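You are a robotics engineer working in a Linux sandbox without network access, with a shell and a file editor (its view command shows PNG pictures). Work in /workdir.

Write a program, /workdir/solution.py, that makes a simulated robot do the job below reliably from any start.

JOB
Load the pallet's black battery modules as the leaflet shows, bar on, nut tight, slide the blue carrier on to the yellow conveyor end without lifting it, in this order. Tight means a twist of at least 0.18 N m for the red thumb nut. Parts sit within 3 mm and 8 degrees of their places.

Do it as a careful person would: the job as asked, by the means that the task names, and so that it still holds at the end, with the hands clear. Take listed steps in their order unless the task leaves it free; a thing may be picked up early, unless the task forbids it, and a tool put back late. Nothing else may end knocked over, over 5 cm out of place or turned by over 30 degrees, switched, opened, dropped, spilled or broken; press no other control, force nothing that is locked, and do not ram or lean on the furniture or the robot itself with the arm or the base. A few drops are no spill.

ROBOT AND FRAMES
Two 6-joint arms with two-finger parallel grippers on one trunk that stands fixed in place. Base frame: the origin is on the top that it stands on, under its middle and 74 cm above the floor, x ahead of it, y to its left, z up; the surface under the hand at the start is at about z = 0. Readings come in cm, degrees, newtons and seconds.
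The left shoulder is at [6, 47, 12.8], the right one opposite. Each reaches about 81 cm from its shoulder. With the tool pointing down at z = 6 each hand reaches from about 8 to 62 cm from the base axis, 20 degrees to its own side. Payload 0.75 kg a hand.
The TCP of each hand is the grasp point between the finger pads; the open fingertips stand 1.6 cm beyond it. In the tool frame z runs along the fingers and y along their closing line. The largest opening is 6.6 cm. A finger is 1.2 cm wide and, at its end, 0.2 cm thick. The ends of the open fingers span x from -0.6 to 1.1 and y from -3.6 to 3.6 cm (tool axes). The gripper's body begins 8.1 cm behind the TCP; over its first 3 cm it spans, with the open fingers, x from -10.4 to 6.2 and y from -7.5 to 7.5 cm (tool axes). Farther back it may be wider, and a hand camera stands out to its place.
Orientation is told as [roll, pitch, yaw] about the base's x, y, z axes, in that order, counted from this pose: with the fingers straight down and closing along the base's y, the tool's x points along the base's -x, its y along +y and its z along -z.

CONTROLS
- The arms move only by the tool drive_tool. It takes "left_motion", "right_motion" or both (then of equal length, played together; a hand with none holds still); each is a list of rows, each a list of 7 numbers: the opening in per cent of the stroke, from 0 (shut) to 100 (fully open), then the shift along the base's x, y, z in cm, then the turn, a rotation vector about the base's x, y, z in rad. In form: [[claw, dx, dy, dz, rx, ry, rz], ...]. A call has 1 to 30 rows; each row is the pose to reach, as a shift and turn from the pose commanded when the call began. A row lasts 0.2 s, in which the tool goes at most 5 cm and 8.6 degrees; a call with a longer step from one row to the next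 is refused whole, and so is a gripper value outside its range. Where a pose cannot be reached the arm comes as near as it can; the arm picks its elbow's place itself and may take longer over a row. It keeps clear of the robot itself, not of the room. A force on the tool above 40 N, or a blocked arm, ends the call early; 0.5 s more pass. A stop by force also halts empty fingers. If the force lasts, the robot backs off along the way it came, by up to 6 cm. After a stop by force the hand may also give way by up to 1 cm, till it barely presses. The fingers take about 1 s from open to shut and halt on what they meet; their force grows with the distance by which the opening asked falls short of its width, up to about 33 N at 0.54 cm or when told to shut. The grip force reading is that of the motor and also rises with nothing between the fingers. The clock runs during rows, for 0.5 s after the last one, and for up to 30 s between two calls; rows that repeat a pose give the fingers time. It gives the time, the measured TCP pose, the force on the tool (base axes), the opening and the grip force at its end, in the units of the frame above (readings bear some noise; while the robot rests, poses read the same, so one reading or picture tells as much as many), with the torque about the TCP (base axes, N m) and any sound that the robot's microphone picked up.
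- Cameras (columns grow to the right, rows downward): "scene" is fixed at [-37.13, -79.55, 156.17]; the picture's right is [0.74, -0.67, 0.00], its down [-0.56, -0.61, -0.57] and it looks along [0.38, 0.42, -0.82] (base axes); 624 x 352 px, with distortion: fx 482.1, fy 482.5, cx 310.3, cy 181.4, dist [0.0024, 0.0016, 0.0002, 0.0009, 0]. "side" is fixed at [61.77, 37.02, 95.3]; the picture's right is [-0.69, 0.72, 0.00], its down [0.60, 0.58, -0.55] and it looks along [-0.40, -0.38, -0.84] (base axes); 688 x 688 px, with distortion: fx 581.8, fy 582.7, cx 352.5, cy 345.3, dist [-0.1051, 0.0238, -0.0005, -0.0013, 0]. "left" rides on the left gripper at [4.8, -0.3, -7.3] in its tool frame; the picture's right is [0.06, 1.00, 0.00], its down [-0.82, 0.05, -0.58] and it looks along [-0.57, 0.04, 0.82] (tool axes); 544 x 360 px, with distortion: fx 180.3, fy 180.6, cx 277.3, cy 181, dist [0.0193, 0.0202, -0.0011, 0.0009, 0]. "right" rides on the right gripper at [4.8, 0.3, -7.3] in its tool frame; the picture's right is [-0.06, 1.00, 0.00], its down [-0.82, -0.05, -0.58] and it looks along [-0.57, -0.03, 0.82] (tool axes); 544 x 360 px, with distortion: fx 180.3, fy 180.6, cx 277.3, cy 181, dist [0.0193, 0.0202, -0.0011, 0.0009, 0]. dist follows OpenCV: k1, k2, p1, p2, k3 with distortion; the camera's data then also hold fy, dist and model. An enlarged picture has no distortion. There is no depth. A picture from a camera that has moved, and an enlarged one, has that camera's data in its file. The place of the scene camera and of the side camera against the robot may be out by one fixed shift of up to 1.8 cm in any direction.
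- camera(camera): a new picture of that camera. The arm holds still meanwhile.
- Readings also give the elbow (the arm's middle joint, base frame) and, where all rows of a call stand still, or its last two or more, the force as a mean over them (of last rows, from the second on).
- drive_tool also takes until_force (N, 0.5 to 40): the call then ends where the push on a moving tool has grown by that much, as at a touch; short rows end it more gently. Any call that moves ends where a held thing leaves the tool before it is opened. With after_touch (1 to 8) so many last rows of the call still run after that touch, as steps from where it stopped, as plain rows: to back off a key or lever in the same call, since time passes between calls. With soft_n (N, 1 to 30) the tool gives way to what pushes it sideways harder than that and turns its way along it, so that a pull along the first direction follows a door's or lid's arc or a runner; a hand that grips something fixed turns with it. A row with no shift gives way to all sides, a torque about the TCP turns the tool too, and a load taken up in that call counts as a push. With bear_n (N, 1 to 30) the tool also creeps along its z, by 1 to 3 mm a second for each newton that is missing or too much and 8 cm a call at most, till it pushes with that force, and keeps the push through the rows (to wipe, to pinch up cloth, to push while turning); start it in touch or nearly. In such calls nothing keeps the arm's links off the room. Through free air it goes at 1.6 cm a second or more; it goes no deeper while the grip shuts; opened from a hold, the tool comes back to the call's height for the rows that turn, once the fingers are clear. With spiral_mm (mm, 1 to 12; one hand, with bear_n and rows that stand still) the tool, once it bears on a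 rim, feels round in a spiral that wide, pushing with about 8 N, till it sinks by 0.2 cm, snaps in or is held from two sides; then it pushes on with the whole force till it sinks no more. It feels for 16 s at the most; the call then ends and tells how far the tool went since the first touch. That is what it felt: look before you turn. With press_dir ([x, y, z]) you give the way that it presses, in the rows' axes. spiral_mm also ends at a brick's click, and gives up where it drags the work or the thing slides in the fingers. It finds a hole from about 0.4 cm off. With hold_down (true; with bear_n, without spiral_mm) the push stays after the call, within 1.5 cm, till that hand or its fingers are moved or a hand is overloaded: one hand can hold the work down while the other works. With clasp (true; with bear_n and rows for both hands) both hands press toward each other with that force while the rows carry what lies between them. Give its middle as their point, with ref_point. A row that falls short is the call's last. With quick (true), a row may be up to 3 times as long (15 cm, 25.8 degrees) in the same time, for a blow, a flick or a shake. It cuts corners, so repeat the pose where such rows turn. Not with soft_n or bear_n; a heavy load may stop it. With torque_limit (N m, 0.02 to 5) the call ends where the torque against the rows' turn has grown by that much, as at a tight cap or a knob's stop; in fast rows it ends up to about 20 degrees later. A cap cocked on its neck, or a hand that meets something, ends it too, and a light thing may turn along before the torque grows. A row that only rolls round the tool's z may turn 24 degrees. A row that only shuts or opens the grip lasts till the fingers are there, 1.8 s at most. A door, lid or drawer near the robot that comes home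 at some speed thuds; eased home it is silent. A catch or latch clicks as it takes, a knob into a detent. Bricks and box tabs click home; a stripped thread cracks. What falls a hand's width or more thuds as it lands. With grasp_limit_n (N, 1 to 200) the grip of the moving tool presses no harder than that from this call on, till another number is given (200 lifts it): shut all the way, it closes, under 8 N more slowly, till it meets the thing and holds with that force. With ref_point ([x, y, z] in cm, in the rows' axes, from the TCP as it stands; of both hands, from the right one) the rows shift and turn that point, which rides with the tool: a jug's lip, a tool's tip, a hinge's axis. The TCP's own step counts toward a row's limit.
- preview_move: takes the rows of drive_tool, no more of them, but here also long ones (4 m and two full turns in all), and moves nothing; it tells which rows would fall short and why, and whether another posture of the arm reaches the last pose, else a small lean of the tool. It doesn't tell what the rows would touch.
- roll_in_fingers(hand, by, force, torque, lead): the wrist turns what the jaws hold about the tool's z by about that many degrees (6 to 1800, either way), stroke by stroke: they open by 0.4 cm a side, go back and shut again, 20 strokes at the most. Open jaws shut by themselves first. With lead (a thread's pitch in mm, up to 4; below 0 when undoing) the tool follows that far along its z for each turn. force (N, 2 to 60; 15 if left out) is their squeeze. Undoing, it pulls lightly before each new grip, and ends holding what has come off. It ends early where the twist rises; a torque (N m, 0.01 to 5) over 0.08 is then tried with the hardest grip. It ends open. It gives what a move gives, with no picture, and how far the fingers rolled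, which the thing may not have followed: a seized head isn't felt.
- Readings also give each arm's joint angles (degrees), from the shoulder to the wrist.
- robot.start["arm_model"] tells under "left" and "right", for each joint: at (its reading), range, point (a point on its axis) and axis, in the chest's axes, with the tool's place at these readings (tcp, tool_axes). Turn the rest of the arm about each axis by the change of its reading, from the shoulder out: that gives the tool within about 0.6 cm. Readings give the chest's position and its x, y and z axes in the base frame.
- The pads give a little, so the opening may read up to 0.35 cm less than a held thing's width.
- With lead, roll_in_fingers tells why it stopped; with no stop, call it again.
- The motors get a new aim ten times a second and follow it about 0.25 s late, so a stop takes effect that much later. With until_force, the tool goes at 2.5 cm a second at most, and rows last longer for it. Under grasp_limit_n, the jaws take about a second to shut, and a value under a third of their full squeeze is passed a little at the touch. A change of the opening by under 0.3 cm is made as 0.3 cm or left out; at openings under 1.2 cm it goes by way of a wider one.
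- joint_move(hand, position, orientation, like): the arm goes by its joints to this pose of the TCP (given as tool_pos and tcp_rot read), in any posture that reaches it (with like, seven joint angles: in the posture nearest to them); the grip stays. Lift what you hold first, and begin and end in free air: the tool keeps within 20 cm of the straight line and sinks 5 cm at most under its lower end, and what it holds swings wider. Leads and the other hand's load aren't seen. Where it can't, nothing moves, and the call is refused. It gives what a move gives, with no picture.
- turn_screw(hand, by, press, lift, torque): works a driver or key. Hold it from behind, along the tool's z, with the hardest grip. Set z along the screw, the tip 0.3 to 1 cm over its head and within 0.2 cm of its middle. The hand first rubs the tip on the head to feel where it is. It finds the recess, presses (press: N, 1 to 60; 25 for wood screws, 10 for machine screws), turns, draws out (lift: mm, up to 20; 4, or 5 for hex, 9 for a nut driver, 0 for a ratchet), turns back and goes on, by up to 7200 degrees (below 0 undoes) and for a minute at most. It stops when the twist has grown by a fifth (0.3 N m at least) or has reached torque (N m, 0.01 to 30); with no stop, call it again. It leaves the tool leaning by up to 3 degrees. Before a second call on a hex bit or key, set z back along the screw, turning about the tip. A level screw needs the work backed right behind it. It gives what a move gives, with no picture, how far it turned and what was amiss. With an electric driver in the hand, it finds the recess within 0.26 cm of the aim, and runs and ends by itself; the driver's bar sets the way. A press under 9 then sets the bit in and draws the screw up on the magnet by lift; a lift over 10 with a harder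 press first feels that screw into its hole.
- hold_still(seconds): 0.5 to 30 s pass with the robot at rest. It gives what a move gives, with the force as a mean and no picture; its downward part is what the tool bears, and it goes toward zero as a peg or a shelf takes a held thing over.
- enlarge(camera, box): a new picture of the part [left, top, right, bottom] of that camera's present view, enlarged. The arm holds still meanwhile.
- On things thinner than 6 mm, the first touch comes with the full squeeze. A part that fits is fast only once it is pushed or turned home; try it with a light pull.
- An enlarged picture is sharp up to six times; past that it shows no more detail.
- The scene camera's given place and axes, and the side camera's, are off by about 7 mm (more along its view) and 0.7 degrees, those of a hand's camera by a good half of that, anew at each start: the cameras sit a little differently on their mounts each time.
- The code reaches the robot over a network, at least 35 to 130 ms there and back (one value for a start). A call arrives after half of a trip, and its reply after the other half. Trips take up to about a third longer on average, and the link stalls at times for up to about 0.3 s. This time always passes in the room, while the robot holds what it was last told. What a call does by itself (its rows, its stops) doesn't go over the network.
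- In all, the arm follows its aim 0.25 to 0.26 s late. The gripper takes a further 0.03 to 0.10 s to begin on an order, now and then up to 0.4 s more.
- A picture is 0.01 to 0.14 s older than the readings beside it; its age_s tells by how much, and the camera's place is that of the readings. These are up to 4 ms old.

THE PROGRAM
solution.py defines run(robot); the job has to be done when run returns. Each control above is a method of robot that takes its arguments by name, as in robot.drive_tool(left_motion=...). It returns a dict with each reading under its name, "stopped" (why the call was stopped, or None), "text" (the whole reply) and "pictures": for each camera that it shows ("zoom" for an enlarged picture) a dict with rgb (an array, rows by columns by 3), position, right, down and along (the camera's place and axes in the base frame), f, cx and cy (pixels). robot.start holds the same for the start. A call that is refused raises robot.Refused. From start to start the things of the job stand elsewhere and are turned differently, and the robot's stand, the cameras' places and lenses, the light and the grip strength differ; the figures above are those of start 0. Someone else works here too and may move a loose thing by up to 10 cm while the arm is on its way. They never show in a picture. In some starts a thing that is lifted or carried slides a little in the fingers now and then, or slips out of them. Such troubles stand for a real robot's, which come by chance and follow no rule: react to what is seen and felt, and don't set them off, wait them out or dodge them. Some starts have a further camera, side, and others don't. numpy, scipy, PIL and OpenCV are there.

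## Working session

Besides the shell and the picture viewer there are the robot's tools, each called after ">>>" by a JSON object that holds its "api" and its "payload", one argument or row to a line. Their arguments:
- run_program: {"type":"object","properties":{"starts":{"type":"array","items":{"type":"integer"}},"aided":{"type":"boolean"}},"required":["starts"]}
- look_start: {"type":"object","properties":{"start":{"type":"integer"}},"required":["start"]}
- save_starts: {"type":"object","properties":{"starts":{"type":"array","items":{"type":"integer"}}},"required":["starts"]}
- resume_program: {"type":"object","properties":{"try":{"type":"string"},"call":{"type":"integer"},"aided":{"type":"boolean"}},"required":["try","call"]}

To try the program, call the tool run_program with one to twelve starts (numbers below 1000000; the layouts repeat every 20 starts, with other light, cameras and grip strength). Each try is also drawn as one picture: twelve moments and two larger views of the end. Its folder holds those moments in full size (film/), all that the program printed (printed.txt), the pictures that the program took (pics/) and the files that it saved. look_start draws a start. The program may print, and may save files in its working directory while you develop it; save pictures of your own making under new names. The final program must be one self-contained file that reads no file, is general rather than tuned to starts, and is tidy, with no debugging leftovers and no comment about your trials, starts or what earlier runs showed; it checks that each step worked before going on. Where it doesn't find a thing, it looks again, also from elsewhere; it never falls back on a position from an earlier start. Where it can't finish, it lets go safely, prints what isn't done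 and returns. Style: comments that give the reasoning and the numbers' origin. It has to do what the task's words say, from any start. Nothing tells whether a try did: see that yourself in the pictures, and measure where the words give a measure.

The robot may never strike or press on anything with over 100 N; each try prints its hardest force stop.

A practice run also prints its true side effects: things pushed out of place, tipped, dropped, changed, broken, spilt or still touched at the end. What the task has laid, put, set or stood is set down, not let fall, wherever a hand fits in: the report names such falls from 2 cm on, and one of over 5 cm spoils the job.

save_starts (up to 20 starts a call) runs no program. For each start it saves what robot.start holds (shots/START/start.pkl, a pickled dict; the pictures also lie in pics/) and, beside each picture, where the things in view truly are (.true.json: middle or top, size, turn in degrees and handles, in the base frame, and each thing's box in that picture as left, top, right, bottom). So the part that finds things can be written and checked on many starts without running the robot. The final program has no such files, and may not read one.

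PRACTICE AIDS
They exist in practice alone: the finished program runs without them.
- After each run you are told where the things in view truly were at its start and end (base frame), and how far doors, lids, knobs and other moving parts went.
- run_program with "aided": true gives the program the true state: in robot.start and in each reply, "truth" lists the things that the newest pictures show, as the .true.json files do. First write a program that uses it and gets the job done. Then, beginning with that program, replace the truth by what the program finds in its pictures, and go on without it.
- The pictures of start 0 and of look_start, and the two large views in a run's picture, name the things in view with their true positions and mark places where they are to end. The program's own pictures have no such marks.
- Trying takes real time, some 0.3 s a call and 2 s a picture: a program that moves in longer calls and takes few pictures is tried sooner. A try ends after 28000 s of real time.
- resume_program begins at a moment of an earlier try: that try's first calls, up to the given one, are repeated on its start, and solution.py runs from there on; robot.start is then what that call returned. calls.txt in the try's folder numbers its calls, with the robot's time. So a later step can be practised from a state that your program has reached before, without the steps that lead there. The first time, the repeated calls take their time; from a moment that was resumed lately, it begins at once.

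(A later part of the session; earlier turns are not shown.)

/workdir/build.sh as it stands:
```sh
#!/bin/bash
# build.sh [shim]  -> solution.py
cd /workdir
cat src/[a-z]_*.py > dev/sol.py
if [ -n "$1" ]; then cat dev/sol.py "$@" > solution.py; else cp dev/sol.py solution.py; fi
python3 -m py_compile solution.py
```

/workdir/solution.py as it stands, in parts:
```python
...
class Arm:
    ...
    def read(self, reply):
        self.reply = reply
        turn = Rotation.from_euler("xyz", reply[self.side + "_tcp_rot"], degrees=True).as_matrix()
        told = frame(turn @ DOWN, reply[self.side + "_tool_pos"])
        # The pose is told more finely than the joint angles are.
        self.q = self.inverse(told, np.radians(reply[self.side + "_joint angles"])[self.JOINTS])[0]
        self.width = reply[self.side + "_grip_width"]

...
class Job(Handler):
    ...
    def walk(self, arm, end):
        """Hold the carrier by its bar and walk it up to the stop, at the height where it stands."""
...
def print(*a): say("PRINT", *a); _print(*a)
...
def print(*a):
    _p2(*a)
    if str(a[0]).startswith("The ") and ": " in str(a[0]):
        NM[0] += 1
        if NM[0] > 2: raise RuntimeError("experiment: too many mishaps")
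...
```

```bash
cd /workdir && ./build.sh && python3 - <<'EOF'
import ast,re,collections
s=open('solution.py').read(); t=ast.parse(s)
names=collections.Counter(re.findall(r'[A-Za-z_][A-Za-z_0-9]*',s))
defs=set()
for n in ast.walk(t):
    if isinstance(n,(ast.FunctionDef,ast.ClassDef)): defs.add(n.name)
    if isinstance(n,ast.Name) and isinstance(n.ctx,ast.Store): defs.add(n.id)
    if isinstance(n,ast.Attribute) and isinstance(n.ctx,ast.Store): defs.add(n.attr)
    if isinstance(n,ast.alias): defs.add(n.asname or n.name)
print([d for d in defs if names[d]<2])
for f in ast.walk(t):
    if isinstance(f,ast.FunctionDef):
        st={n.id for n in ast.walk(f) if isinstance(n,ast.Name) and isinstance(n.ctx,ast.Store)}|{a.arg for a in f.args.args}
        ld={n.id for n in ast.walk(f) if isinstance(n,ast.Name) and isinstance(n.ctx,ast.Load)}
        u=st-ld-{'self','_'}
        if u: print(f.name,u)
EOF
diff -r src_final1 src | head -400; md5sum solution.py
```

```text
[]
check {'pose', 'view'}
turned {'view'}
standing {'view'}
edges {'pose', 'view'}
edges {'pose', 'view'}
diff -r src_final1/b_vision.py src/b_vision.py
108a109,114
> def in_line(view, pose, tops):
>     """Whether the line of sight through a pose passes through one of these modules' tops."""
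>     sight = unit(pose[:3, 3] - view.pose[:3, 3])
>     return any(norm(np.cross(sight, top[:3, 3] - view.pose[:3, 3])) < MODULE_R for top in tops)
> 
> 
diff -r src_final1/c_arm.py src/c_arm.py
20a21,25
> def backed_off(grip, distance):
>     """A grip, drawn back along the part's axis till the fingertips are that far over its top."""
>     return raised(grip, distance - at(grip, (0, 0, TIP_Z))[2])
> 
> 
diff -r src_final1/d_parts.py src/d_parts.py
6a7
>     play = 0.9                              # the fingers open this much wider than it is
14c15
<         self.opening = min(self.width + 0.9, STROKE)
---
>         self.opening = min(self.width + self.play, STROKE)
55,56c56,60
<         """(cost, the tool's pose in the part's frame), with the pads' middle on the part's axis."""
<         for lean in self.leans:
---
>         """(cost, the tool's pose in the part's frame), with the pads' middle on the part's axis.
> 
>         To a part that is tilted itself, the hand may have to lean more, and either way.
>         """
>         for lean in self.leans if tilt(source) < 3 else range(-18, 31, 6):
69a74
>     LEANING = spread(0.5, 0.8, 7, 5)        # with one edge in a pocket it leans by up to 20 degrees
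93a99,114
>     def spot_leaning(self, view, place, reach, known):
>         """Lids near a place that may be tilted, but for those in line with the known ones."""
>         tilts = [np.eye(3)] + [rot(0.3 * about_z(turn)[0]) for turn in range(0, 360, 60)]
>         lids = []
>         for top in (9, 13, 15):             # leaning on the bench, in the tray, on the carrier
>             plane = frame(place=(*place[:2, 3], top))
>             starts = scan(view, plane, self.sketch(), reach, 12, top=8, images=self.images(view))
>             starts = [start for start in starts if not in_line(view, start, known)]
>             for start, axes in product(starts[:2], tilts):
>                 lids += self.spot(view, start @ frame(axes), 0.5, self.LEANING, top=1)[:1]
>         return lids
> 
>     def borne(self, on_carrier):
>         """At the height of the loaded ones, it can stand upright only in a pocket."""
>         return norm(on_carrier[:2] - POCKETS, axis=1).min() < 0.8
> 
253c274
<     symmetry = range(-180, 180, 60)
---
>     symmetry, play = range(-180, 180, 60), 1.5      # nothing stands close to it
268a290,293
> 
>     def borne(self, on_carrier):
>         """It may lie on the modules or the bar; on the stud it isn't loose."""
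>         return 1 < norm(on_carrier[:2]) < PLATE[1] + 3
diff -r src_final1/f_handler.py src/f_handler.py
12c12
<         seen, eye = [], view.pose[:3, 3]
---
>         seen = []
17,21c17,18
<                 sight = unit(pose[:3, 3] - eye)
<                 # Only the conveyor bears a thing above the tray; a nut on the stud isn't loose.
<                 borne = top <= TRAY_TOP or 1 < apart(pose, self.carrier) < PLATE[1] + 3
<                 if borne and all(norm(np.cross(sight, other[:3, 3] - eye)) > MODULE_R
<                                  for other in seen + taken):
---
>                 borne = top <= TRAY_TOP or part.borne(at(inv(self.carrier), pose[:3, 3]))
>                 if borne and not in_line(view, pose, seen + taken):
76c73,74
<             for guess in self.spot_fallen(views, place, 24, 0.38)[:3]:
---
>             leaning = self.spot_leaning(views, place, 14)
>             for guess in leaning + self.spot_fallen(views, place, 24, 0.38)[:3]:
80a79,88
>     def spot_leaning(self, views, place, reach):
>         """A list of at most one tilted module: the lid on which most views agree, two at least."""
>         known = [top for top, radius, _ in self.cylinders() if radius == MODULE_R]
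>         lids = [self.module.spot_leaning(view, place, reach, known) for view in views]
> 
>         def votes(lid):
>             return sum(any(norm(gap(lid, other)[:3]) < 0.45 for other in seen) for seen in lids)
> 
>         return [lid for lid in sorted(chain(*lids), key=votes)[-1:] if votes(lid) > 1]
> 
100,102c108,110
<             # The groove tells its foot from its lid, and a module from other black things.
<             ends = [pose @ frame(about_z(turn))
<                     for pose in self.spot_fallen(views, place, 7, 0.5) for turn in (0, 180)]
---
>             # A lid on top, or the groove by the foot, tells a module from other black things.
>             lids, found = self.spot_leaning(views, place, 7), self.spot_fallen(views, place, 7, 0.5)
>             ends = [pose @ frame(about_z(turn)) for pose, turn in product(found, (0, 180))]
104c112
<             if max(grooves, default=0) < 0.25:
---
>             if not lids and max(grooves, default=0) < 0.25:
106,108c114,118
<             lying, self.pallet = ends[np.argmax(grooves)], pallet_edge(views[0], place)
<             arm = (self.turn_over(lying) or self.lay_on_bench(lying)
<                    or self.turn_over(lying, -1) or self.turn_over(lying, 1))
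---
>             self.pallet = pallet_edge(views[0], place)
>             pose = lids[0] if lids else ends[np.argmax(grooves)]
>             arm = self.stand_on_bench(pose) if lids else (
>                 self.turn_over(pose) or self.lay_on_bench(pose)
>                 or self.turn_over(pose, -1) or self.turn_over(pose, 1))
109a120,121
>                 if pose[2, 3] > RIM_Z and apart(pose, self.carrier) < PLATE[1]:
>                     raise Trouble("a module is stuck on the carrier")
111c123
<             place, self.fallen.loose = arm.pose, self.others_fallen(lying)
---
>             place, self.fallen.loose = arm.pose, self.others_fallen(pose)
114a127,139
>     def stand_on_bench(self, top):
>         """Move a module that leans or stands on a rim; gives the arm that did it, if one can."""
>         part = self.module
>         for arm, aside in product(self.nearer(top), (0, 7)):
>             spot = self.bench_place(part, arm.sign * aside) @ frame(about_z(heading(top)))
>             if plan := self.plan(arm, part, top, spot):
>                 grip = plan[0]
>                 closer = part.spot(self.hover(arm, part, top, grip), top, 1.5, part.LEANING)
>                 self.grasp(arm, part, closer[0] if closer else top, grip)
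>                 self.set_down(arm, spot)
>                 return arm
>         return None
> 
211,212c236,237
<     def bench_place(self, part):
<         """A free spot that both arms reach, between the mast and the conveyor."""
---
>     def bench_place(self, part, aside=0):
>         """A free spot between the mast and the conveyor: for both arms, or aside toward one."""
214c239
<         spots = [frame(place=(x, y, part.height)) for y in (-3, -5, -1, -7, 1, 3)]
---
>         spots = [frame(place=(x, y + aside, part.height)) for y in (-3, -5, -1, -7, 1, 3)]
218,220c243,244
<     def take(self, arm, part, source, grip):
<         """Look at a part from just above, and grasp it; False if it doesn't stand as planned."""
<         depth = -at(grip, (0, 0, TIP_Z))[2]
---
>     def hover(self, arm, part, source, grip):
>         """A picture of a part from just above, between the open fingers."""
222c246
<         self.go(arm, raised(source @ grip, depth + 2.2))
---
>         self.go(arm, source @ backed_off(grip, 2.2))
224c248,261
<         view = arm.look(at(source, around), margin=0)
---
>         return arm.look(at(source, around), margin=0)
> 
>     def grasp(self, arm, part, source, grip):
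>         arm.move(source @ backed_off(grip, 0.7), source @ grip, speed=2.5)
>         arm.settle(source @ grip, within=0.2 if part is self.module else 0.1)
>         in_hand = inv(arm.pose) @ source
>         arm.grip(part.width - SQUEEZE)
>         if not arm.holds(part.width):
>             raise Mishap("the fingers missed it")
>         arm.held, arm.in_hand, part.source = part, in_hand, source
> 
>     def take(self, arm, part, source, grip):
>         """Look at a part again, and grasp it; False if it doesn't stand as planned."""
>         view = self.hover(arm, part, source, grip)
236d272
<         tool = found @ grip
238c274
<                 or self.room(part, tool, self.pillars(found)) < 0.1):
---
>                 or self.room(part, found @ grip, self.pillars(found)) < 0.1):
241,247c277
<         arm.move(raised(tool, depth + 0.7), tool, speed=2.5)
<         arm.settle(tool, within=0.2 if part is self.module else 0.1)
<         in_hand = inv(arm.pose) @ found
<         arm.grip(part.width - SQUEEZE)
<         if not arm.holds(part.width):
<             raise Mishap("the fingers missed it")
<         arm.held, arm.in_hand, part.source = part, in_hand, found
---
>         self.grasp(arm, part, found, grip)
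309c339
<         One that stands on the bench goes first, so that the bench is free again. A wrist can't
---
>         One that is in the way has to go first; then one on the bench, to free that. A wrist can't
314,315c344,346
<         for source in sorted(part.loose, key=lambda pose: (pose[2, 3] > part.height + 2,
<                                                            apart(pose, target))):
---
>         sources = [pose for pose in part.loose if apart(pose, target) < part.width] or part.loose
>         for source in sorted(sources, key=lambda pose: (pose[2, 3] > part.height + 2,
>                                                         apart(pose, target))):
diff -r src_final1/g_job.py src/g_job.py
42c42
<         self.search(part, seat)
---
>         part.mark_lost(seat)
113a114,128
>     def grip_nut(self, arm, nut):
>         """Centre the open fingers over the nut before they go down round it; gives its pose."""
>         for _ in range(3):
>             nut = self.see_nut(arm, nut)
>             tool = frame(tool_axes(heading(arm.pose)), nut[:3, 3] + UP * TIP_Z)
>             try:
>                 arm.settle(raised(tool, 0.3), within=0.3)
>                 arm.settle(raised(tool, -self.nut.depths[0]), within=0.13)
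>             except Mishap:
>                 arm.move(raised(arm.pose, 1.5))
>                 continue
>             arm.grip(self.nut.width - SQUEEZE)
>             return nut
>         raise Trouble("the fingers don't get round the nut")
> 
147,150c162
<             nut = self.see_nut(arm, nut)
<             tool = frame(tool_axes(heading(arm.pose)), nut[:3, 3] + UP * (TIP_Z - part.depths[0]))
<             arm.settle(tool, within=0.13)
<             arm.grip(part.width - SQUEEZE)
---
>             nut = self.grip_nut(arm, nut)
fce765635600d2b504d37da07c9e6283  solution.py
```

```bash
cd /workdir && rm -rf src_final2 && cp -r src src_final2
```

```text
(no output)
```

>>> {"api": "run_program", "payload": {
  "starts": [205,206,207,208]
}}

```text
start 205: the program ran to its end; ended at 579 s after 400 calls; force stops 0; side effects: none; picture: runs/044_start205/film.png
truly, at the start (base frame, cm): compact battery module middle [23.7, 28.6, 8.3], turned -96.0 degrees; compact battery module middle [25.0, 21.9, 8.3], turned -48.0 degrees; compact battery module middle [26.0, 15.3, 8.3], turned -115.0 degrees; compact battery module middle [27.1, 8.5, 8.3], turned -83.0 degrees; compact battery module middle [14.9, 26.9, 8.3], turned -65.0 degrees; compact battery module middle [16.0, 20.2, 8.3], turned -75.0 degrees; compact battery module middle [17.4, 13.7, 8.3], turned -97.0 degrees; compact battery module middle [18.7, 6.9, 8.3], turned -107.0 degrees; hold-down bar middle [48.4, -31.0, 5.5], turned -80.0 degrees; red thumb nut middle [51.3, -47.2, 5.7], turned -80.0 degrees; blue carrier middle [32.5, -15.2, 10.4], turned -90.0 degrees; shallow cardboard tray middle [21.1, 17.8, 5.0], turned -79.0 degrees; quarter pallet middle [21.1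, 17.8, 1.8], turned -79.0 degrees; conveyor roller middle [32.5, -29.3, 3.0], turned to 0.0 degrees (shut 0.0, open 360.0); conveyor roller middle [32.5, -34.3, 3.0], turned to 0.0 degrees (shut 0.0, open 360.0); conveyor roller middle [32.5, -39.4, 3.0], turned to 0.0 degrees (shut 0.0, open 360.0)
truly, at the end (base frame, cm): compact battery module middle [28.6, -45.2, 9.7], turned -90.0 degrees; compact battery module middle [28.6, -58.4, 9.7], turned -90.0 degrees; compact battery module middle [36.5, -45.3, 9.7], turned -91.0 degrees; compact battery module middle [36.6, -58.5, 9.7], turned -91.0 degrees; compact battery module middle [28.6, -38.6, 9.7], turned -90.0 degrees; compact battery module middle [28.5, -51.9, 9.7], turned -90.0 degrees; compact battery module middle [36.6, -38.6, 9.7], turned -90.0 degrees; compact battery module middle [36.6, -51.8, 9.7], turned -91.0 degrees; hold-down bar middle [32.6, -48.6, 14.5], turned -90.0 degrees; red thumb nut middle [32.6, -48.6, 15.7], turned -119.0 degrees; blue carrier middle [32.6, -48.6, 10.4], turned -90.0 degrees; conveyor roller middle [32.5, -39.4, 3.0], turned to 1016.9 degrees (shut 0.0, open 360.0); conveyor roller middle [32.5, -44.4, 3.0], turned to 784.8 degrees (shut 0.0, open 360.0); conveyor roller middle [32.5, -34.3, 3.0], turned to 1202.9 degrees (shut 0.0, open 360.0); conveyor roller middle [32.5, -49.5, 3.0], turned to 553.8 degrees (shut 0.0, open 360.0); conveyor roller middle [32.5, -29.3, 3.0], turned to 1204.0 degrees (shut 0.0, open 360.0)
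truly, parts that move: conveyor roller turns from 0 (shut) to 360 (open) degrees: 0 at the start, 0 to 1204 on the way, 1204 at the end; conveyor roller turns from 0 (shut) to 360 (open) degrees: 0 at the start, 0 to 1202.9 on the way, 1202.9 at the end; conveyor roller turns from 0 (shut) to 360 (open) degrees: 0 at the start, 0 to 1016.9 on the way, 1016.9 at the end; conveyor roller turns from 0 (shut) to 360 (open) degrees: 0 at the start, 0 to 784.9 on the way, 784.8 at the end; conveyor roller turns from 0 (shut) to 360 (open) degrees: 0 at the start, 0 to 553.8 on the way, 553.8 at the end; conveyor roller turns from 0 (shut) to 360 (open) degrees: -0 at the start, -8.3 to -0 on the way, -8.3 at the end; conveyor roller turns from 0 (shut) to 360 (open) degrees: -0 at the start, -2 to -0 on the way, -2 at the end; conveyor roller turns from 0 (shut) to 360 (open) degrees: -0 at the start, -2 to -0 on the way, -1.4 at the end
Calibrated on 10 pictures, with a misfit of 1.0 sigma.
The module: it slipped out of the fingers.
The module: it slipped out of the fingers.
The nut is down on the bar, and tight with 0.28 N m.
The carrier stands on the yellow end, against the stop.

start 206: the program ran to its end; ended at 533 s after 376 calls; force stops 0; side effects: none; picture: runs/044_start206/film.png
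truly, at the start (base frame, cm): compact battery module middle [37.7, 46.6, 8.3], turned -110.0 degrees; compact battery module middle [37.4, 39.8, 8.3], turned -62.0 degrees; compact battery module middle [36.7, 33.1, 8.3], turned -129.0 degrees; compact battery module middle [36.2, 26.3, 8.3], turned -97.0 degrees; compact battery module middle [28.7, 47.1, 8.3], turned -79.0 degrees; compact battery module middle [28.2, 40.3, 8.3], turned -89.0 degrees; compact battery module middle [28.0, 33.6, 8.3], turned -111.0 degrees; compact battery module middle [27.6, 26.7, 8.3], turned -121.0 degrees; hold-down bar middle [48.6, -13.5, 5.5], turned -99.0 degrees; red thumb nut middle [46.1, -29.8, 5.7], turned -99.0 degrees; blue carrier middle [32.5, 4.8, 10.4], turned -90.0 degrees; conveyor roller middle [32.5, -39.6, 3.0], turned to 0.0 degrees (shut 0.0, open 360.0); shallow cardboard tray middle [32.6, 36.7, 5.0], turned -93.0 degrees; conveyor roller middle [32.5, -34.5, 3.0], turned to 0.0 degrees (shut 0.0, open 360.0); quarter pallet middle [32.6, 36.7, 1.8], turned -93.0 degrees; conveyor roller middle [32.5, -29.5, 3.0], turned to 0.0 degrees (shut 0.0, open 360.0)
truly, at the end (base frame, cm): compact battery module middle [28.5, -18.7, 9.7], turned -91.0 degrees; compact battery module middle [28.6, -31.9, 9.7], turned -89.0 degrees; compact battery module middle [36.6, -25.3, 9.7], turned -90.0 degrees; compact battery module middle [36.6, -38.4, 9.7], turned -90.0 degrees; compact battery module middle [28.6, -25.2, 9.7], turned -90.0 degrees; compact battery module middle [28.6, -38.5, 9.7], turned -90.0 degrees; compact battery module middle [36.6, -18.8, 9.7], turned -90.0 degrees; compact battery module middle [36.7, -31.9, 9.7], turned -89.0 degrees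; hold-down bar middle [32.6, -28.6, 14.5], turned -90.0 degrees; red thumb nut middle [32.6, -28.6, 15.7], turned -142.0 degrees; blue carrier middle [32.6, -28.6, 10.4], turned -90.0 degrees; shallow cardboard tray middle [32.6, 36.7, 5.0], turned -93.0 degrees; conveyor roller middle [32.5, -39.6, 3.0], turned to 94.5 degrees (shut 0.0, open 360.0); conveyor roller middle [32.5, -34.5, 3.0], turned to 326.2 degrees (shut 0.0, open 360.0); quarter pallet middle [32.6, 36.7, 1.8], turned -93.0 degrees; conveyor roller middle [32.5, -29.5, 3.0], turned to 555.4 degrees (shut 0.0, open 360.0)
truly, parts that move: conveyor roller turns from 0 (shut) to 360 (open) degrees: 0 at the start, 0 to 94.5 on the way, 94.5 at the end; conveyor roller turns from 0 (shut) to 360 (open) degrees: 0 at the start, 0 to 326.2 on the way, 326.2 at the end; conveyor roller turns from 0 (shut) to 360 (open) degrees: 0 at the start, 0 to 555.4 on the way, 555.4 at the end; conveyor roller turns from 0 (shut) to 360 (open) degrees: 0 at the start, 0 to 788.7 on the way, 788.7 at the end; conveyor roller turns from 0 (shut) to 360 (open) degrees: 0 at the start, 0 to 1020.6 on the way, 1020.6 at the end; conveyor roller turns from 0 (shut) to 360 (open) degrees: 0 at the start, -0.4 to 8.4 on the way, 0.3 at the end; conveyor roller turns from 0 (shut) to 360 (open) degrees: 0 at the start, 0 to 0 on the way, 0 at the end; conveyor roller turns from 0 (shut) to 360 (open) degrees: -0 at the start, -0 to 50.5 on the way, 50.5 at the end
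Calibrated on 10 pictures, with a misfit of 0.9 sigma.
The nut is down on the bar, and tight with 0.28 N m.
The carrier stands on the yellow end, against the stop.

start 207: the program ran to its end; ended at 698 s after 445 calls; force stops 0; side effects: none; picture: runs/044_start207/film.png
truly, at the start (base frame, cm): compact battery module middle [22.7, 33.3, 8.3], turned -93.0 degrees; compact battery module middle [24.4, 26.8, 8.3], turned -44.0 degrees; compact battery module middle [25.8, 20.2, 8.3], turned -112.0 degrees; compact battery module middle [27.4, 13.5, 8.3], turned -79.0 degrees; compact battery module middle [14.0, 31.1, 8.3], turned -62.0 degrees; compact battery module middle [15.5, 24.5, 8.3], turned -71.0 degrees; compact battery module middle [17.3, 18.0, 8.3], turned -93.0 degrees; compact battery module middle [19.0, 11.4, 8.3], turned -103.0 degrees; hold-down bar middle [41.7, -24.6, 5.5], turned -90.0 degrees; red thumb nut middle [41.8, -41.1, 5.7], turned -90.0 degrees; blue carrier middle [27.5, -10.2, 10.4], turned -90.0 degrees; shallow cardboard tray middle [20.8, 22.4, 5.0], turned -76.0 degrees; quarter pallet middle [20.8, 22.4, 1.8], turned -76.0 degrees; conveyor roller middle [27.5, -24.3, 3.0], turned to 0.0 degrees (shut 0.0, open 360.0); conveyor roller middle [27.5, -29.3, 3.0], turned to 0.0 degrees (shut 0.0, open 360.0); loading leaflet middle [62.7, -13.5, 13.3], turned -100.0 degrees
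truly, at the end (base frame, cm): compact battery module middle [23.5, -33.8, 9.7], turned -90.0 degrees; compact battery module middle [23.6, -46.9, 9.7], turned -90.0 degrees; compact battery module middle [31.5, -40.2, 9.7], turned -89.0 degrees; compact battery module middle [31.5, -46.9, 9.7], turned -90.0 degrees; compact battery module middle [23.6, -40.4, 9.7], turned -89.0 degrees; compact battery module middle [23.5, -53.5, 9.7], turned -90.0 degrees; compact battery module middle [31.6, -33.8, 9.7], turned -90.0 degrees; compact battery module middle [31.5, -53.6, 9.7], turned -90.0 degrees; hold-down bar middle [27.6, -43.6, 14.5], turned -90.0 degrees; red thumb nut middle [27.5, -43.6, 15.7], turned -126.0 degrees; blue carrier middle [27.5, -43.6, 10.4], turned -90.0 degrees; conveyor roller middle [27.5, -39.4, 3.0], turned to 789.8 degrees (shut 0.0, open 360.0); conveyor roller middle [27.5, -44.5, 3.0], turned to 558.8 degrees (shut 0.0, open 360.0); conveyor roller middle [27.5, -34.4, 3.0], turned to 1019.8 degrees (shut 0.0, open 360.0); conveyor roller middle [27.5, -49.5, 3.0], turned to 328.6 degrees (shut 0.0, open 360.0); conveyor roller middle [27.5, -29.3, 3.0], turned to 1203.1 degrees (shut 0.0, open 360.0)
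truly, parts that move: conveyor roller turns from 0 (shut) to 360 (open) degrees: 0 at the start, -1.6 to 19.3 on the way, 8.1 at the end; conveyor roller turns from 0 (shut) to 360 (open) degrees: 0 at the start, 0 to 1203.1 on the way, 1203.1 at the end; conveyor roller turns from 0 (shut) to 360 (open) degrees: 0 at the start, 0 to 789.8 on the way, 789.8 at the end; conveyor roller turns from 0 (shut) to 360 (open) degrees: 0 at the start, 0 to 558.9 on the way, 558.8 at the end; conveyor roller turns from 0 (shut) to 360 (open) degrees: 0 at the start, 0 to 1019.8 on the way, 1019.8 at the end; conveyor roller turns from 0 (shut) to 360 (open) degrees: 0 at the start, 0 to 328.6 on the way, 328.6 at the end; conveyor roller turns from 0 (shut) to 360 (open) degrees: -0 at the start, -0 to 28.6 on the way, 28.6 at the end; conveyor roller turns from 0 (shut) to 360 (open) degrees: -0 at the start, -0.5 to 16.8 on the way, 16.8 at the end
Calibrated on 10 pictures, with a misfit of 0.8 sigma.
The nut is down on the bar, and tight with 0.27 N m.
The carrier stands on the yellow end, against the stop.

start 208: the program ran to its end; ended at 637 s after 404 calls; force stops 0; side effects: none; picture: runs/044_start208/film.png
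truly, at the start (base frame, cm): compact battery module middle [35.4, 30.2, 8.3], turned -121.0 degrees; compact battery module middle [33.9, 23.6, 8.3], turned -72.0 degrees; compact battery module middle [31.9, 17.2, 8.3], turned -140.0 degrees; compact battery module middle [30.2, 10.5, 8.3], turned -108.0 degrees; compact battery module middle [26.7, 32.4, 8.3], turned -90.0 degrees; compact battery module middle [25.0, 25.9, 8.3], turned -99.0 degrees; compact battery module middle [23.5, 19.3, 8.3], turned -121.0 degrees; compact battery module middle [21.8, 12.6, 8.3], turned -132.0 degrees; hold-down bar middle [48.8, -42.1, 5.5], turned -93.0 degrees; red thumb nut middle [48.0, -58.6, 5.7], turned -93.0 degrees; blue carrier middle [32.5, -15.2, 10.4], turned -90.0 degrees; shallow cardboard tray middle [28.6, 21.5, 5.0], turned -104.0 degrees; conveyor roller middle [32.5, -29.3, 3.0], turned to 0.0 degrees (shut 0.0, open 360.0); quarter pallet middle [28.6, 21.5, 1.8], turned -104.0 degrees; conveyor roller middle [32.5, -34.3, 3.0], turned to 0.0 degrees (shut 0.0, open 360.0); conveyor roller middle [32.5, -39.4, 3.0], turned to 0.0 degrees (shut 0.0, open 360.0)
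truly, at the end (base frame, cm): compact battery module middle [28.6, -45.4, 9.7], turned -90.0 degrees; compact battery module middle [28.6, -58.5, 9.7], turned -90.0 degrees; compact battery module middle [36.7, -45.2, 9.7], turned -90.0 degrees; compact battery module middle [36.6, -58.5, 9.7], turned -90.0 degrees; compact battery module middle [28.7, -38.8, 9.7], turned -90.0 degrees; compact battery module middle [28.6, -51.8, 9.7], turned -90.0 degrees; compact battery module middle [36.7, -38.7, 9.7], turned -90.0 degrees; compact battery module middle [36.6, -51.9, 9.7], turned -90.0 degrees; hold-down bar middle [32.6, -48.7, 14.5], turned -90.0 degrees; red thumb nut middle [32.6, -48.6, 15.7], turned -130.0 degrees; blue carrier middle [32.6, -48.6, 10.4], turned -90.0 degrees; conveyor roller middle [32.5, -39.4, 3.0], turned to 1013.1 degrees (shut 0.0, open 360.0); conveyor roller middle [32.5, -44.4, 3.0], turned to 776.9 degrees (shut 0.0, open 360.0); conveyor roller middle [32.5, -34.3, 3.0], turned to 1178.0 degrees (shut 0.0, open 360.0); conveyor roller middle [32.5, -49.5, 3.0], turned to 560.0 degrees (shut 0.0, open 360.0); conveyor roller middle [32.5, -29.3, 3.0], turned to 1201.8 degrees (shut 0.0, open 360.0)
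truly, parts that move: conveyor roller turns from 0 (shut) to 360 (open) degrees: 0 at the start, 0 to 1201.8 on the way, 1201.8 at the end; conveyor roller turns from 0 (shut) to 360 (open) degrees: 0 at the start, 0 to 1178 on the way, 1178 at the end; conveyor roller turns from 0 (shut) to 360 (open) degrees: 0 at the start, 0 to 1013.1 on the way, 1013.1 at the end; conveyor roller turns from 0 (shut) to 360 (open) degrees: 0 at the start, 0 to 776.9 on the way, 776.9 at the end; conveyor roller turns from 0 (shut) to 360 (open) degrees: 0 at the start, 0 to 560 on the way, 560 at the end; conveyor roller turns from 0 (shut) to 360 (open) degrees: -0 at the start, -0 to 13.8 on the way, 13.8 at the end; conveyor roller turns from 0 (shut) to 360 (open) degrees: 10.9 at the start, 0.5 to 10.9 on the way, 7.7 at the end; conveyor roller turns from 0 (shut) to 360 (open) degrees: 0.5 at the start, -10.4 to 0.5 on the way, -3.2 at the end
Calibrated on 10 pictures, with a misfit of 0.6 sigma.
The module: it is no longer where it was.
The module: it slipped out of the fingers.
The nut is down on the bar, and tight with 0.28 N m.
The carrier stands on the yellow end, against the stop.
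```

View /workdir/runs/044_start205/film.png

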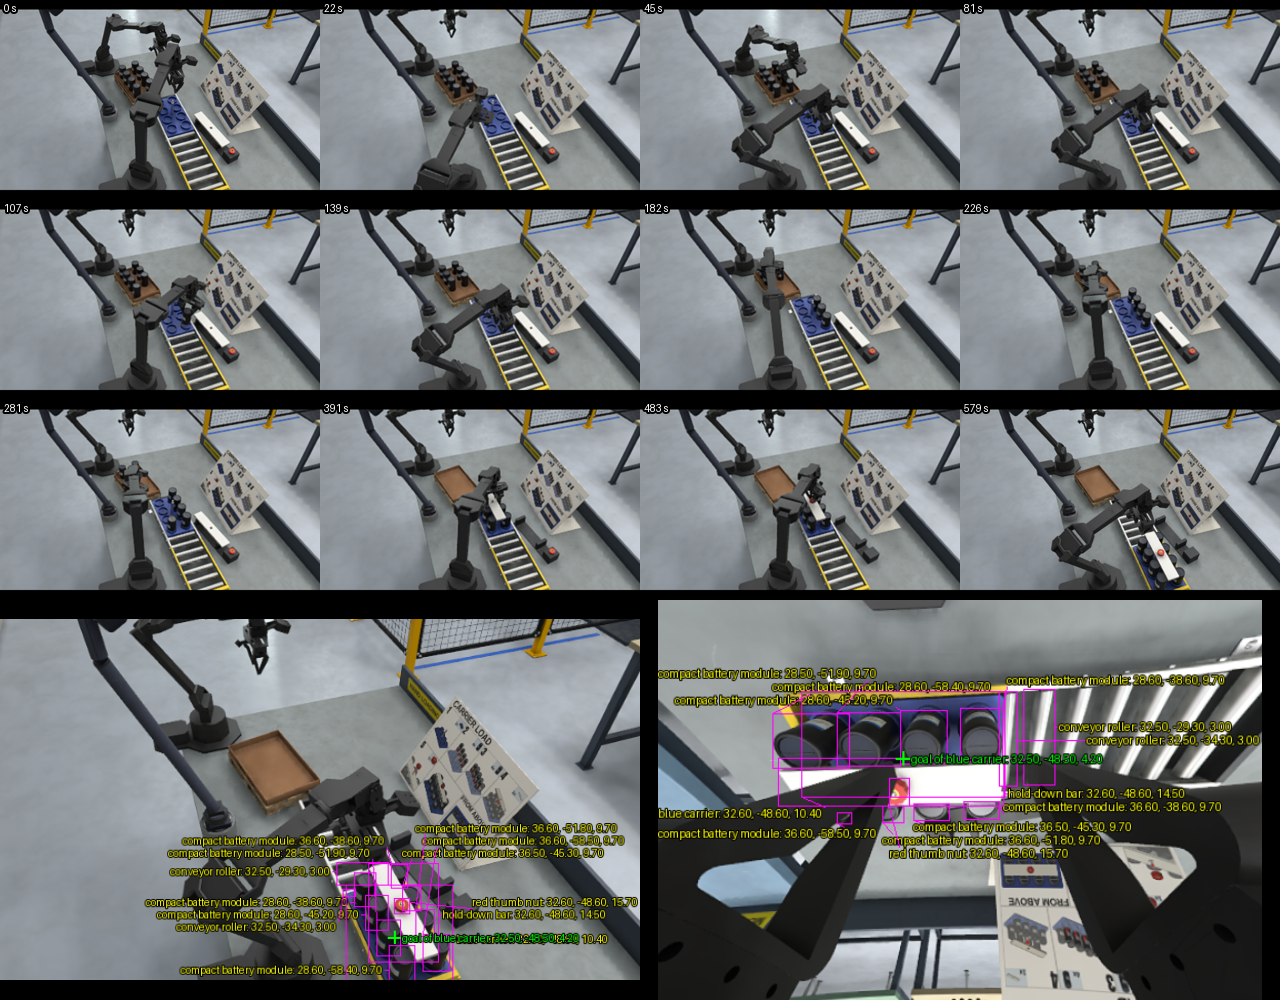

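>>> {"api": "run_program", "payload": {
  "starts": [209,210,211,212]
}}

```text
start 209: the program ran to its end; ended at 615 s after 410 calls; force stops 0; side effects: none; picture: runs/045_start209/film.png
truly, at the start (base frame, cm): compact battery module middle [34.7, 47.2, 8.3], turned -110.0 degrees; compact battery module middle [34.4, 40.4, 8.3], turned -61.0 degrees; compact battery module middle [33.8, 33.7, 8.3], turned -129.0 degrees; compact battery module middle [33.4, 26.9, 8.3], turned -96.0 degrees; compact battery module middle [25.7, 47.6, 8.3], turned -79.0 degrees; compact battery module middle [25.3, 40.9, 8.3], turned -88.0 degrees; compact battery module middle [25.1, 34.1, 8.3], turned -110.0 degrees; compact battery module middle [24.8, 27.2, 8.3], turned -120.0 degrees; hold-down bar middle [41.8, -18.4, 5.5], turned -80.0 degrees; red thumb nut middle [44.6, -34.7, 5.7], turned -80.0 degrees; blue carrier middle [27.5, -0.2, 10.4], turned -90.0 degrees; shallow cardboard tray middle [29.7, 37.2, 5.0], turned -93.0 degrees; conveyor roller middle [27.5, -44.6, 3.0], turned to 0.0 degrees (shut 0.0, open 360.0); conveyor roller middle [27.5, -39.5, 3.0], turned to 0.0 degrees (shut 0.0, open 360.0); quarter pallet middle [29.7, 37.2, 1.8], turned -93.0 degrees; conveyor roller middle [27.5, -34.5, 3.0], turned to 0.0 degrees (shut 0.0, open 360.0)
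truly, at the end (base frame, cm): compact battery module middle [23.4, -23.7, 9.7], turned -90.0 degrees; compact battery module middle [23.3, -36.8, 9.7], turned -90.0 degrees; compact battery module middle [31.3, -30.4, 9.7], turned -94.0 degrees; compact battery module middle [31.3, -43.6, 9.7], turned -90.0 degrees; compact battery module middle [23.4, -30.3, 9.7], turned -90.0 degrees; compact battery module middle [23.4, -43.5, 9.7], turned -90.0 degrees; compact battery module middle [31.4, -23.7, 9.7], turned -90.0 degrees; compact battery module middle [31.4, -37.0, 9.7], turned -91.0 degrees; hold-down bar middle [27.4, -33.6, 14.5], turned -90.0 degrees; red thumb nut middle [27.4, -33.6, 15.7], turned -122.0 degrees; blue carrier middle [27.3, -33.6, 10.4], turned -90.0 degrees; shallow cardboard tray middle [29.7, 37.2, 5.0], turned -93.0 degrees; conveyor roller middle [27.5, -39.5, 3.0], turned to 333.6 degrees (shut 0.0, open 360.0); conveyor roller middle [27.5, -44.6, 3.0], turned to 100.2 degrees (shut 0.0, open 360.0); conveyor roller middle [27.5, -34.5, 3.0], turned to 563.4 degrees (shut 0.0, open 360.0); quarter pallet middle [29.7, 37.2, 1.8], turned -93.0 degrees
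truly, parts that move: conveyor roller turns from 0 (shut) to 360 (open) degrees: 0 at the start, 0 to 100.2 on the way, 100.2 at the end; conveyor roller turns from 0 (shut) to 360 (open) degrees: 0 at the start, 0 to 333.6 on the way, 333.6 at the end; conveyor roller turns from 0 (shut) to 360 (open) degrees: 0 at the start, 0 to 563.5 on the way, 563.4 at the end; conveyor roller turns from 0 (shut) to 360 (open) degrees: 0 at the start, 0 to 795 on the way, 795 at the end; conveyor roller turns from 0 (shut) to 360 (open) degrees: 0 at the start, 0 to 1024.4 on the way, 1024.3 at the end; conveyor roller turns from 0 (shut) to 360 (open) degrees: 0 at the start, 0 to 0 on the way, 0 at the end; conveyor roller turns from 0 (shut) to 360 (open) degrees: 0 at the start, 0 to 0 on the way, 0 at the end; conveyor roller turns from 0 (shut) to 360 (open) degrees: 22.1 at the start, 17.3 to 38.9 on the way, 36.4 at the end
Calibrated on 10 pictures, with a misfit of 0.7 sigma.
The module: it slipped out of the fingers.
The nut is down on the bar, and tight with 0.31 N m.
The carrier stands on the yellow end, against the stop.

start 210: the program ran to its end; ended at 514 s after 349 calls; force stops 0; side effects: none; picture: runs/045_start210/film.png
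truly, at the start (base frame, cm): compact battery module middle [39.1, 49.8, 8.3], turned -111.0 degrees; compact battery module middle [38.7, 43.1, 8.3], turned -62.0 degrees; compact battery module middle [38.0, 36.4, 8.3], turned -130.0 degrees; compact battery module middle [37.4, 29.5, 8.3], turned -97.0 degrees; compact battery module middle [30.2, 50.4, 8.3], turned -80.0 degrees; compact battery module middle [29.6, 43.7, 8.3], turned -89.0 degrees; compact battery module middle [29.3, 36.9, 8.3], turned -111.0 degrees; compact battery module middle [28.8, 30.1, 8.3], turned -121.0 degrees; hold-down bar middle [46.3, -7.7, 5.5], turned -84.0 degrees; red thumb nut middle [48.0, -24.1, 5.7], turned -84.0 degrees; blue carrier middle [32.5, 4.8, 10.4], turned -90.0 degrees; shallow cardboard tray middle [33.9, 40.0, 5.0], turned -94.0 degrees; quarter pallet middle [33.9, 40.0, 1.8], turned -94.0 degrees; conveyor roller middle [32.5, -39.6, 3.0], turned to 0.0 degrees (shut 0.0, open 360.0); conveyor roller middle [32.5, -34.5, 3.0], turned to 0.0 degrees (shut 0.0, open 360.0); conveyor roller middle [32.5, -29.5, 3.0], turned to 0.0 degrees (shut 0.0, open 360.0)
truly, at the end (base frame, cm): compact battery module middle [28.3, -18.8, 9.7], turned -89.0 degrees; compact battery module middle [28.4, -31.9, 9.7], turned -90.0 degrees; compact battery module middle [36.3, -25.3, 9.7], turned -90.0 degrees; compact battery module middle [36.2, -38.5, 9.7], turned -90.0 degrees; compact battery module middle [28.4, -25.3, 9.7], turned -89.0 degrees; compact battery module middle [28.3, -38.6, 9.7], turned -88.0 degrees; compact battery module middle [36.4, -18.7, 9.7], turned -90.0 degrees; compact battery module middle [36.4, -31.8, 9.7], turned -90.0 degrees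; hold-down bar middle [32.4, -28.6, 14.5], turned -90.0 degrees; red thumb nut middle [32.4, -28.6, 15.7], turned -133.0 degrees; blue carrier middle [32.3, -28.6, 10.4], turned -90.0 degrees; shallow cardboard tray middle [33.9, 40.0, 5.0], turned -94.0 degrees; conveyor roller middle [32.5, -39.6, 3.0], turned to 100.2 degrees (shut 0.0, open 360.0); conveyor roller middle [32.5, -34.5, 3.0], turned to 332.2 degrees (shut 0.0, open 360.0); quarter pallet middle [33.9, 40.0, 1.8], turned -94.0 degrees; conveyor roller middle [32.5, -29.5, 3.0], turned to 564.1 degrees (shut 0.0, open 360.0)
truly, parts that move: conveyor roller turns from 0 (shut) to 360 (open) degrees: 0 at the start, 0 to 100.2 on the way, 100.2 at the end; conveyor roller turns from 0 (shut) to 360 (open) degrees: 0 at the start, 0 to 332.2 on the way, 332.2 at the end; conveyor roller turns from 0 (shut) to 360 (open) degrees: 0 at the start, 0 to 564.2 on the way, 564.1 at the end; conveyor roller turns from 0 (shut) to 360 (open) degrees: 0 at the start, 0 to 794.3 on the way, 794.3 at the end; conveyor roller turns from 0 (shut) to 360 (open) degrees: 0 at the start, 0 to 1023.6 on the way, 1023.5 at the end; conveyor roller turns from 0 (shut) to 360 (open) degrees: 0 at the start, 0 to 0 on the way, 0 at the end; conveyor roller turns from 0 (shut) to 360 (open) degrees: 0 at the start, 0 to 0 on the way, 0 at the end; conveyor roller turns from 0 (shut) to 360 (open) degrees: -0 at the start, -0 to 27.1 on the way, 27.1 at the end
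Calibrated on 10 pictures, with a misfit of 0.8 sigma.
The nut is down on the bar, and tight with 0.31 N m.
The carrier stands on the yellow end, against the stop.

start 211: the program ran to its end; ended at 546 s after 376 calls; force stops 0; side effects: none; picture: runs/045_start211/film.png
truly, at the start (base frame, cm): compact battery module middle [38.9, 46.0, 8.3], turned -115.0 degrees; compact battery module middle [38.0, 39.3, 8.3], turned -67.0 degrees; compact battery module middle [36.7, 32.7, 8.3], turned -134.0 degrees; compact battery module middle [35.7, 25.9, 8.3], turned -102.0 degrees; compact battery module middle [30.0, 47.3, 8.3], turned -84.0 degrees; compact battery module middle [28.9, 40.6, 8.3], turned -94.0 degrees; compact battery module middle [28.1, 33.9, 8.3], turned -116.0 degrees; compact battery module middle [27.1, 27.1, 8.3], turned -126.0 degrees; hold-down bar middle [40.2, -26.9, 5.5], turned -88.0 degrees; red thumb nut middle [40.9, -43.4, 5.7], turned -88.0 degrees; blue carrier middle [27.5, -0.2, 10.4], turned -90.0 degrees; conveyor roller middle [27.5, -14.3, 3.0], turned to 0.0 degrees (shut 0.0, open 360.0); shallow cardboard tray middle [33.0, 36.6, 5.0], turned -98.0 degrees; conveyor roller middle [27.5, -19.3, 3.0], turned to 0.0 degrees (shut 0.0, open 360.0); quarter pallet middle [33.0, 36.6, 1.8], turned -98.0 degrees; conveyor roller middle [27.5, -24.4, 3.0], turned to 0.0 degrees (shut 0.0, open 360.0)
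truly, at the end (base frame, cm): compact battery module middle [23.5, -23.8, 9.7], turned -91.0 degrees; compact battery module middle [23.4, -36.9, 9.7], turned -90.0 degrees; compact battery module middle [31.4, -30.2, 9.7], turned -90.0 degrees; compact battery module middle [31.4, -43.4, 9.7], turned -90.0 degrees; compact battery module middle [23.4, -30.2, 9.7], turned -90.0 degrees; compact battery module middle [23.4, -43.6, 9.7], turned -90.0 degrees; compact battery module middle [31.3, -23.7, 9.7], turned -90.0 degrees; compact battery module middle [31.4, -36.9, 9.7], turned -90.0 degrees; hold-down bar middle [27.5, -33.6, 14.5], turned -90.0 degrees; red thumb nut middle [27.4, -33.6, 15.7], turned -133.0 degrees; blue carrier middle [27.4, -33.6, 10.4], turned -90.0 degrees; conveyor roller middle [27.5, -39.5, 3.0], turned to 331.2 degrees (shut 0.0, open 360.0); conveyor roller middle [27.5, -44.6, 3.0], turned to 99.2 degrees (shut 0.0, open 360.0); shallow cardboard tray middle [33.0, 36.6, 5.0], turned -98.0 degrees; conveyor roller middle [27.5, -34.5, 3.0], turned to 562.1 degrees (shut 0.0, open 360.0); quarter pallet middle [33.0, 36.6, 1.8], turned -98.0 degrees
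truly, parts that move: conveyor roller turns from 0 (shut) to 360 (open) degrees: 0 at the start, -3.1 to 1.7 on the way, -3.1 at the end; conveyor roller turns from 0 (shut) to 360 (open) degrees: 0 at the start, 0 to 0 on the way, 0 at the end; conveyor roller turns from 0 (shut) to 360 (open) degrees: 0 at the start, 0 to 821.5 on the way, 821.5 at the end; conveyor roller turns from 0 (shut) to 360 (open) degrees: 0 at the start, 0 to 331.3 on the way, 331.2 at the end; conveyor roller turns from 0 (shut) to 360 (open) degrees: 0 at the start, 0 to 99.2 on the way, 99.2 at the end; conveyor roller turns from 0 (shut) to 360 (open) degrees: 0 at the start, 0 to 562.1 on the way, 562.1 at the end; conveyor roller turns from 0 (shut) to 360 (open) degrees: 0 at the start, 0 to 792.3 on the way, 792.3 at the end; conveyor roller turns from 0 (shut) to 360 (open) degrees: 13.6 at the start, 13.4 to 44.2 on the way, 44.2 at the end
Calibrated on 10 pictures, with a misfit of 0.7 sigma.
The module: it slipped out of the fingers.
The nut is down on the bar, and tight with 0.30 N m.
The carrier stands on the yellow end, against the stop.

start 212: the program ran to its end; ended at 576 s after 384 calls; force stops 0; side effects: none; picture: runs/045_start212/film.png
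truly, at the start (base frame, cm): compact battery module middle [35.4, 36.0, 8.3], turned -98.0 degrees; compact battery module middle [36.4, 29.3, 8.3], turned -50.0 degrees; compact battery module middle [37.2, 22.6, 8.3], turned -117.0 degrees; compact battery module middle [38.1, 15.8, 8.3], turned -85.0 degrees; compact battery module middle [26.5, 34.7, 8.3], turned -67.0 degrees; compact battery module middle [27.4, 27.9, 8.3], turned -77.0 degrees; compact battery module middle [28.5, 21.3, 8.3], turned -99.0 degrees; compact battery module middle [29.6, 14.5, 8.3], turned -109.0 degrees; hold-down bar middle [49.8, -37.8, 5.5], turned -99.0 degrees; red thumb nut middle [47.2, -54.1, 5.7], turned -99.0 degrees; blue carrier middle [32.5, -10.2, 10.4], turned -90.0 degrees; shallow cardboard tray middle [32.4, 25.3, 5.0], turned -82.0 degrees; quarter pallet middle [32.4, 25.3, 1.8], turned -82.0 degrees; conveyor roller middle [32.5, -24.3, 3.0], turned to 0.0 degrees (shut 0.0, open 360.0); conveyor roller middle [32.5, -29.3, 3.0], turned to 0.0 degrees (shut 0.0, open 360.0); conveyor roller middle [32.5, -34.4, 3.0], turned to 0.0 degrees (shut 0.0, open 360.0)
truly, at the end (base frame, cm): compact battery module middle [28.6, -33.7, 9.7], turned -90.0 degrees; compact battery module middle [28.6, -46.9, 9.7], turned -90.0 degrees; compact battery module middle [36.7, -33.7, 9.7], turned -88.0 degrees; compact battery module middle [36.6, -46.8, 9.7], turned -90.0 degrees; compact battery module middle [28.6, -40.2, 9.7], turned -90.0 degrees; compact battery module middle [28.6, -53.4, 9.7], turned -90.0 degrees; compact battery module middle [36.7, -40.3, 9.7], turned -91.0 degrees; compact battery module middle [36.6, -53.4, 9.7], turned -90.0 degrees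; hold-down bar middle [32.7, -43.6, 14.5], turned -90.0 degrees; red thumb nut middle [32.6, -43.6, 15.7], turned -137.0 degrees; blue carrier middle [32.6, -43.6, 10.4], turned -90.0 degrees; conveyor roller middle [32.5, -39.4, 3.0], turned to 789.4 degrees (shut 0.0, open 360.0); conveyor roller middle [32.5, -44.5, 3.0], turned to 561.1 degrees (shut 0.0, open 360.0); conveyor roller middle [32.5, -34.4, 3.0], turned to 997.4 degrees (shut 0.0, open 360.0); conveyor roller middle [32.5, -49.5, 3.0], turned to 328.3 degrees (shut 0.0, open 360.0); conveyor roller middle [32.5, -29.3, 3.0], turned to 1200.9 degrees (shut 0.0, open 360.0)
truly, parts that move: conveyor roller turns from 0 (shut) to 360 (open) degrees: 0 at the start, 0 to 0 on the way, 0 at the end; conveyor roller turns from 0 (shut) to 360 (open) degrees: 0 at the start, 0 to 1200.9 on the way, 1200.9 at the end; conveyor roller turns from 0 (shut) to 360 (open) degrees: 0 at the start, 0 to 997.4 on the way, 997.4 at the end; conveyor roller turns from 0 (shut) to 360 (open) degrees: 0 at the start, 0 to 789.4 on the way, 789.4 at the end; conveyor roller turns from 0 (shut) to 360 (open) degrees: 0 at the start, 0 to 561.2 on the way, 561.1 at the end; conveyor roller turns from 0 (shut) to 360 (open) degrees: 0 at the start, 0 to 328.4 on the way, 328.3 at the end; conveyor roller turns from 0 (shut) to 360 (open) degrees: -0 at the start, -0 to 23.5 on the way, 23.5 at the end; conveyor roller turns from 0 (shut) to 360 (open) degrees: 14.1 at the start, -6.1 to 14.1 on the way, 6.8 at the end
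Calibrated on 10 pictures, with a misfit of 0.7 sigma.
The nut is down on the bar, and tight with 0.27 N m.
The carrier stands on the yellow end, against the stop.
```

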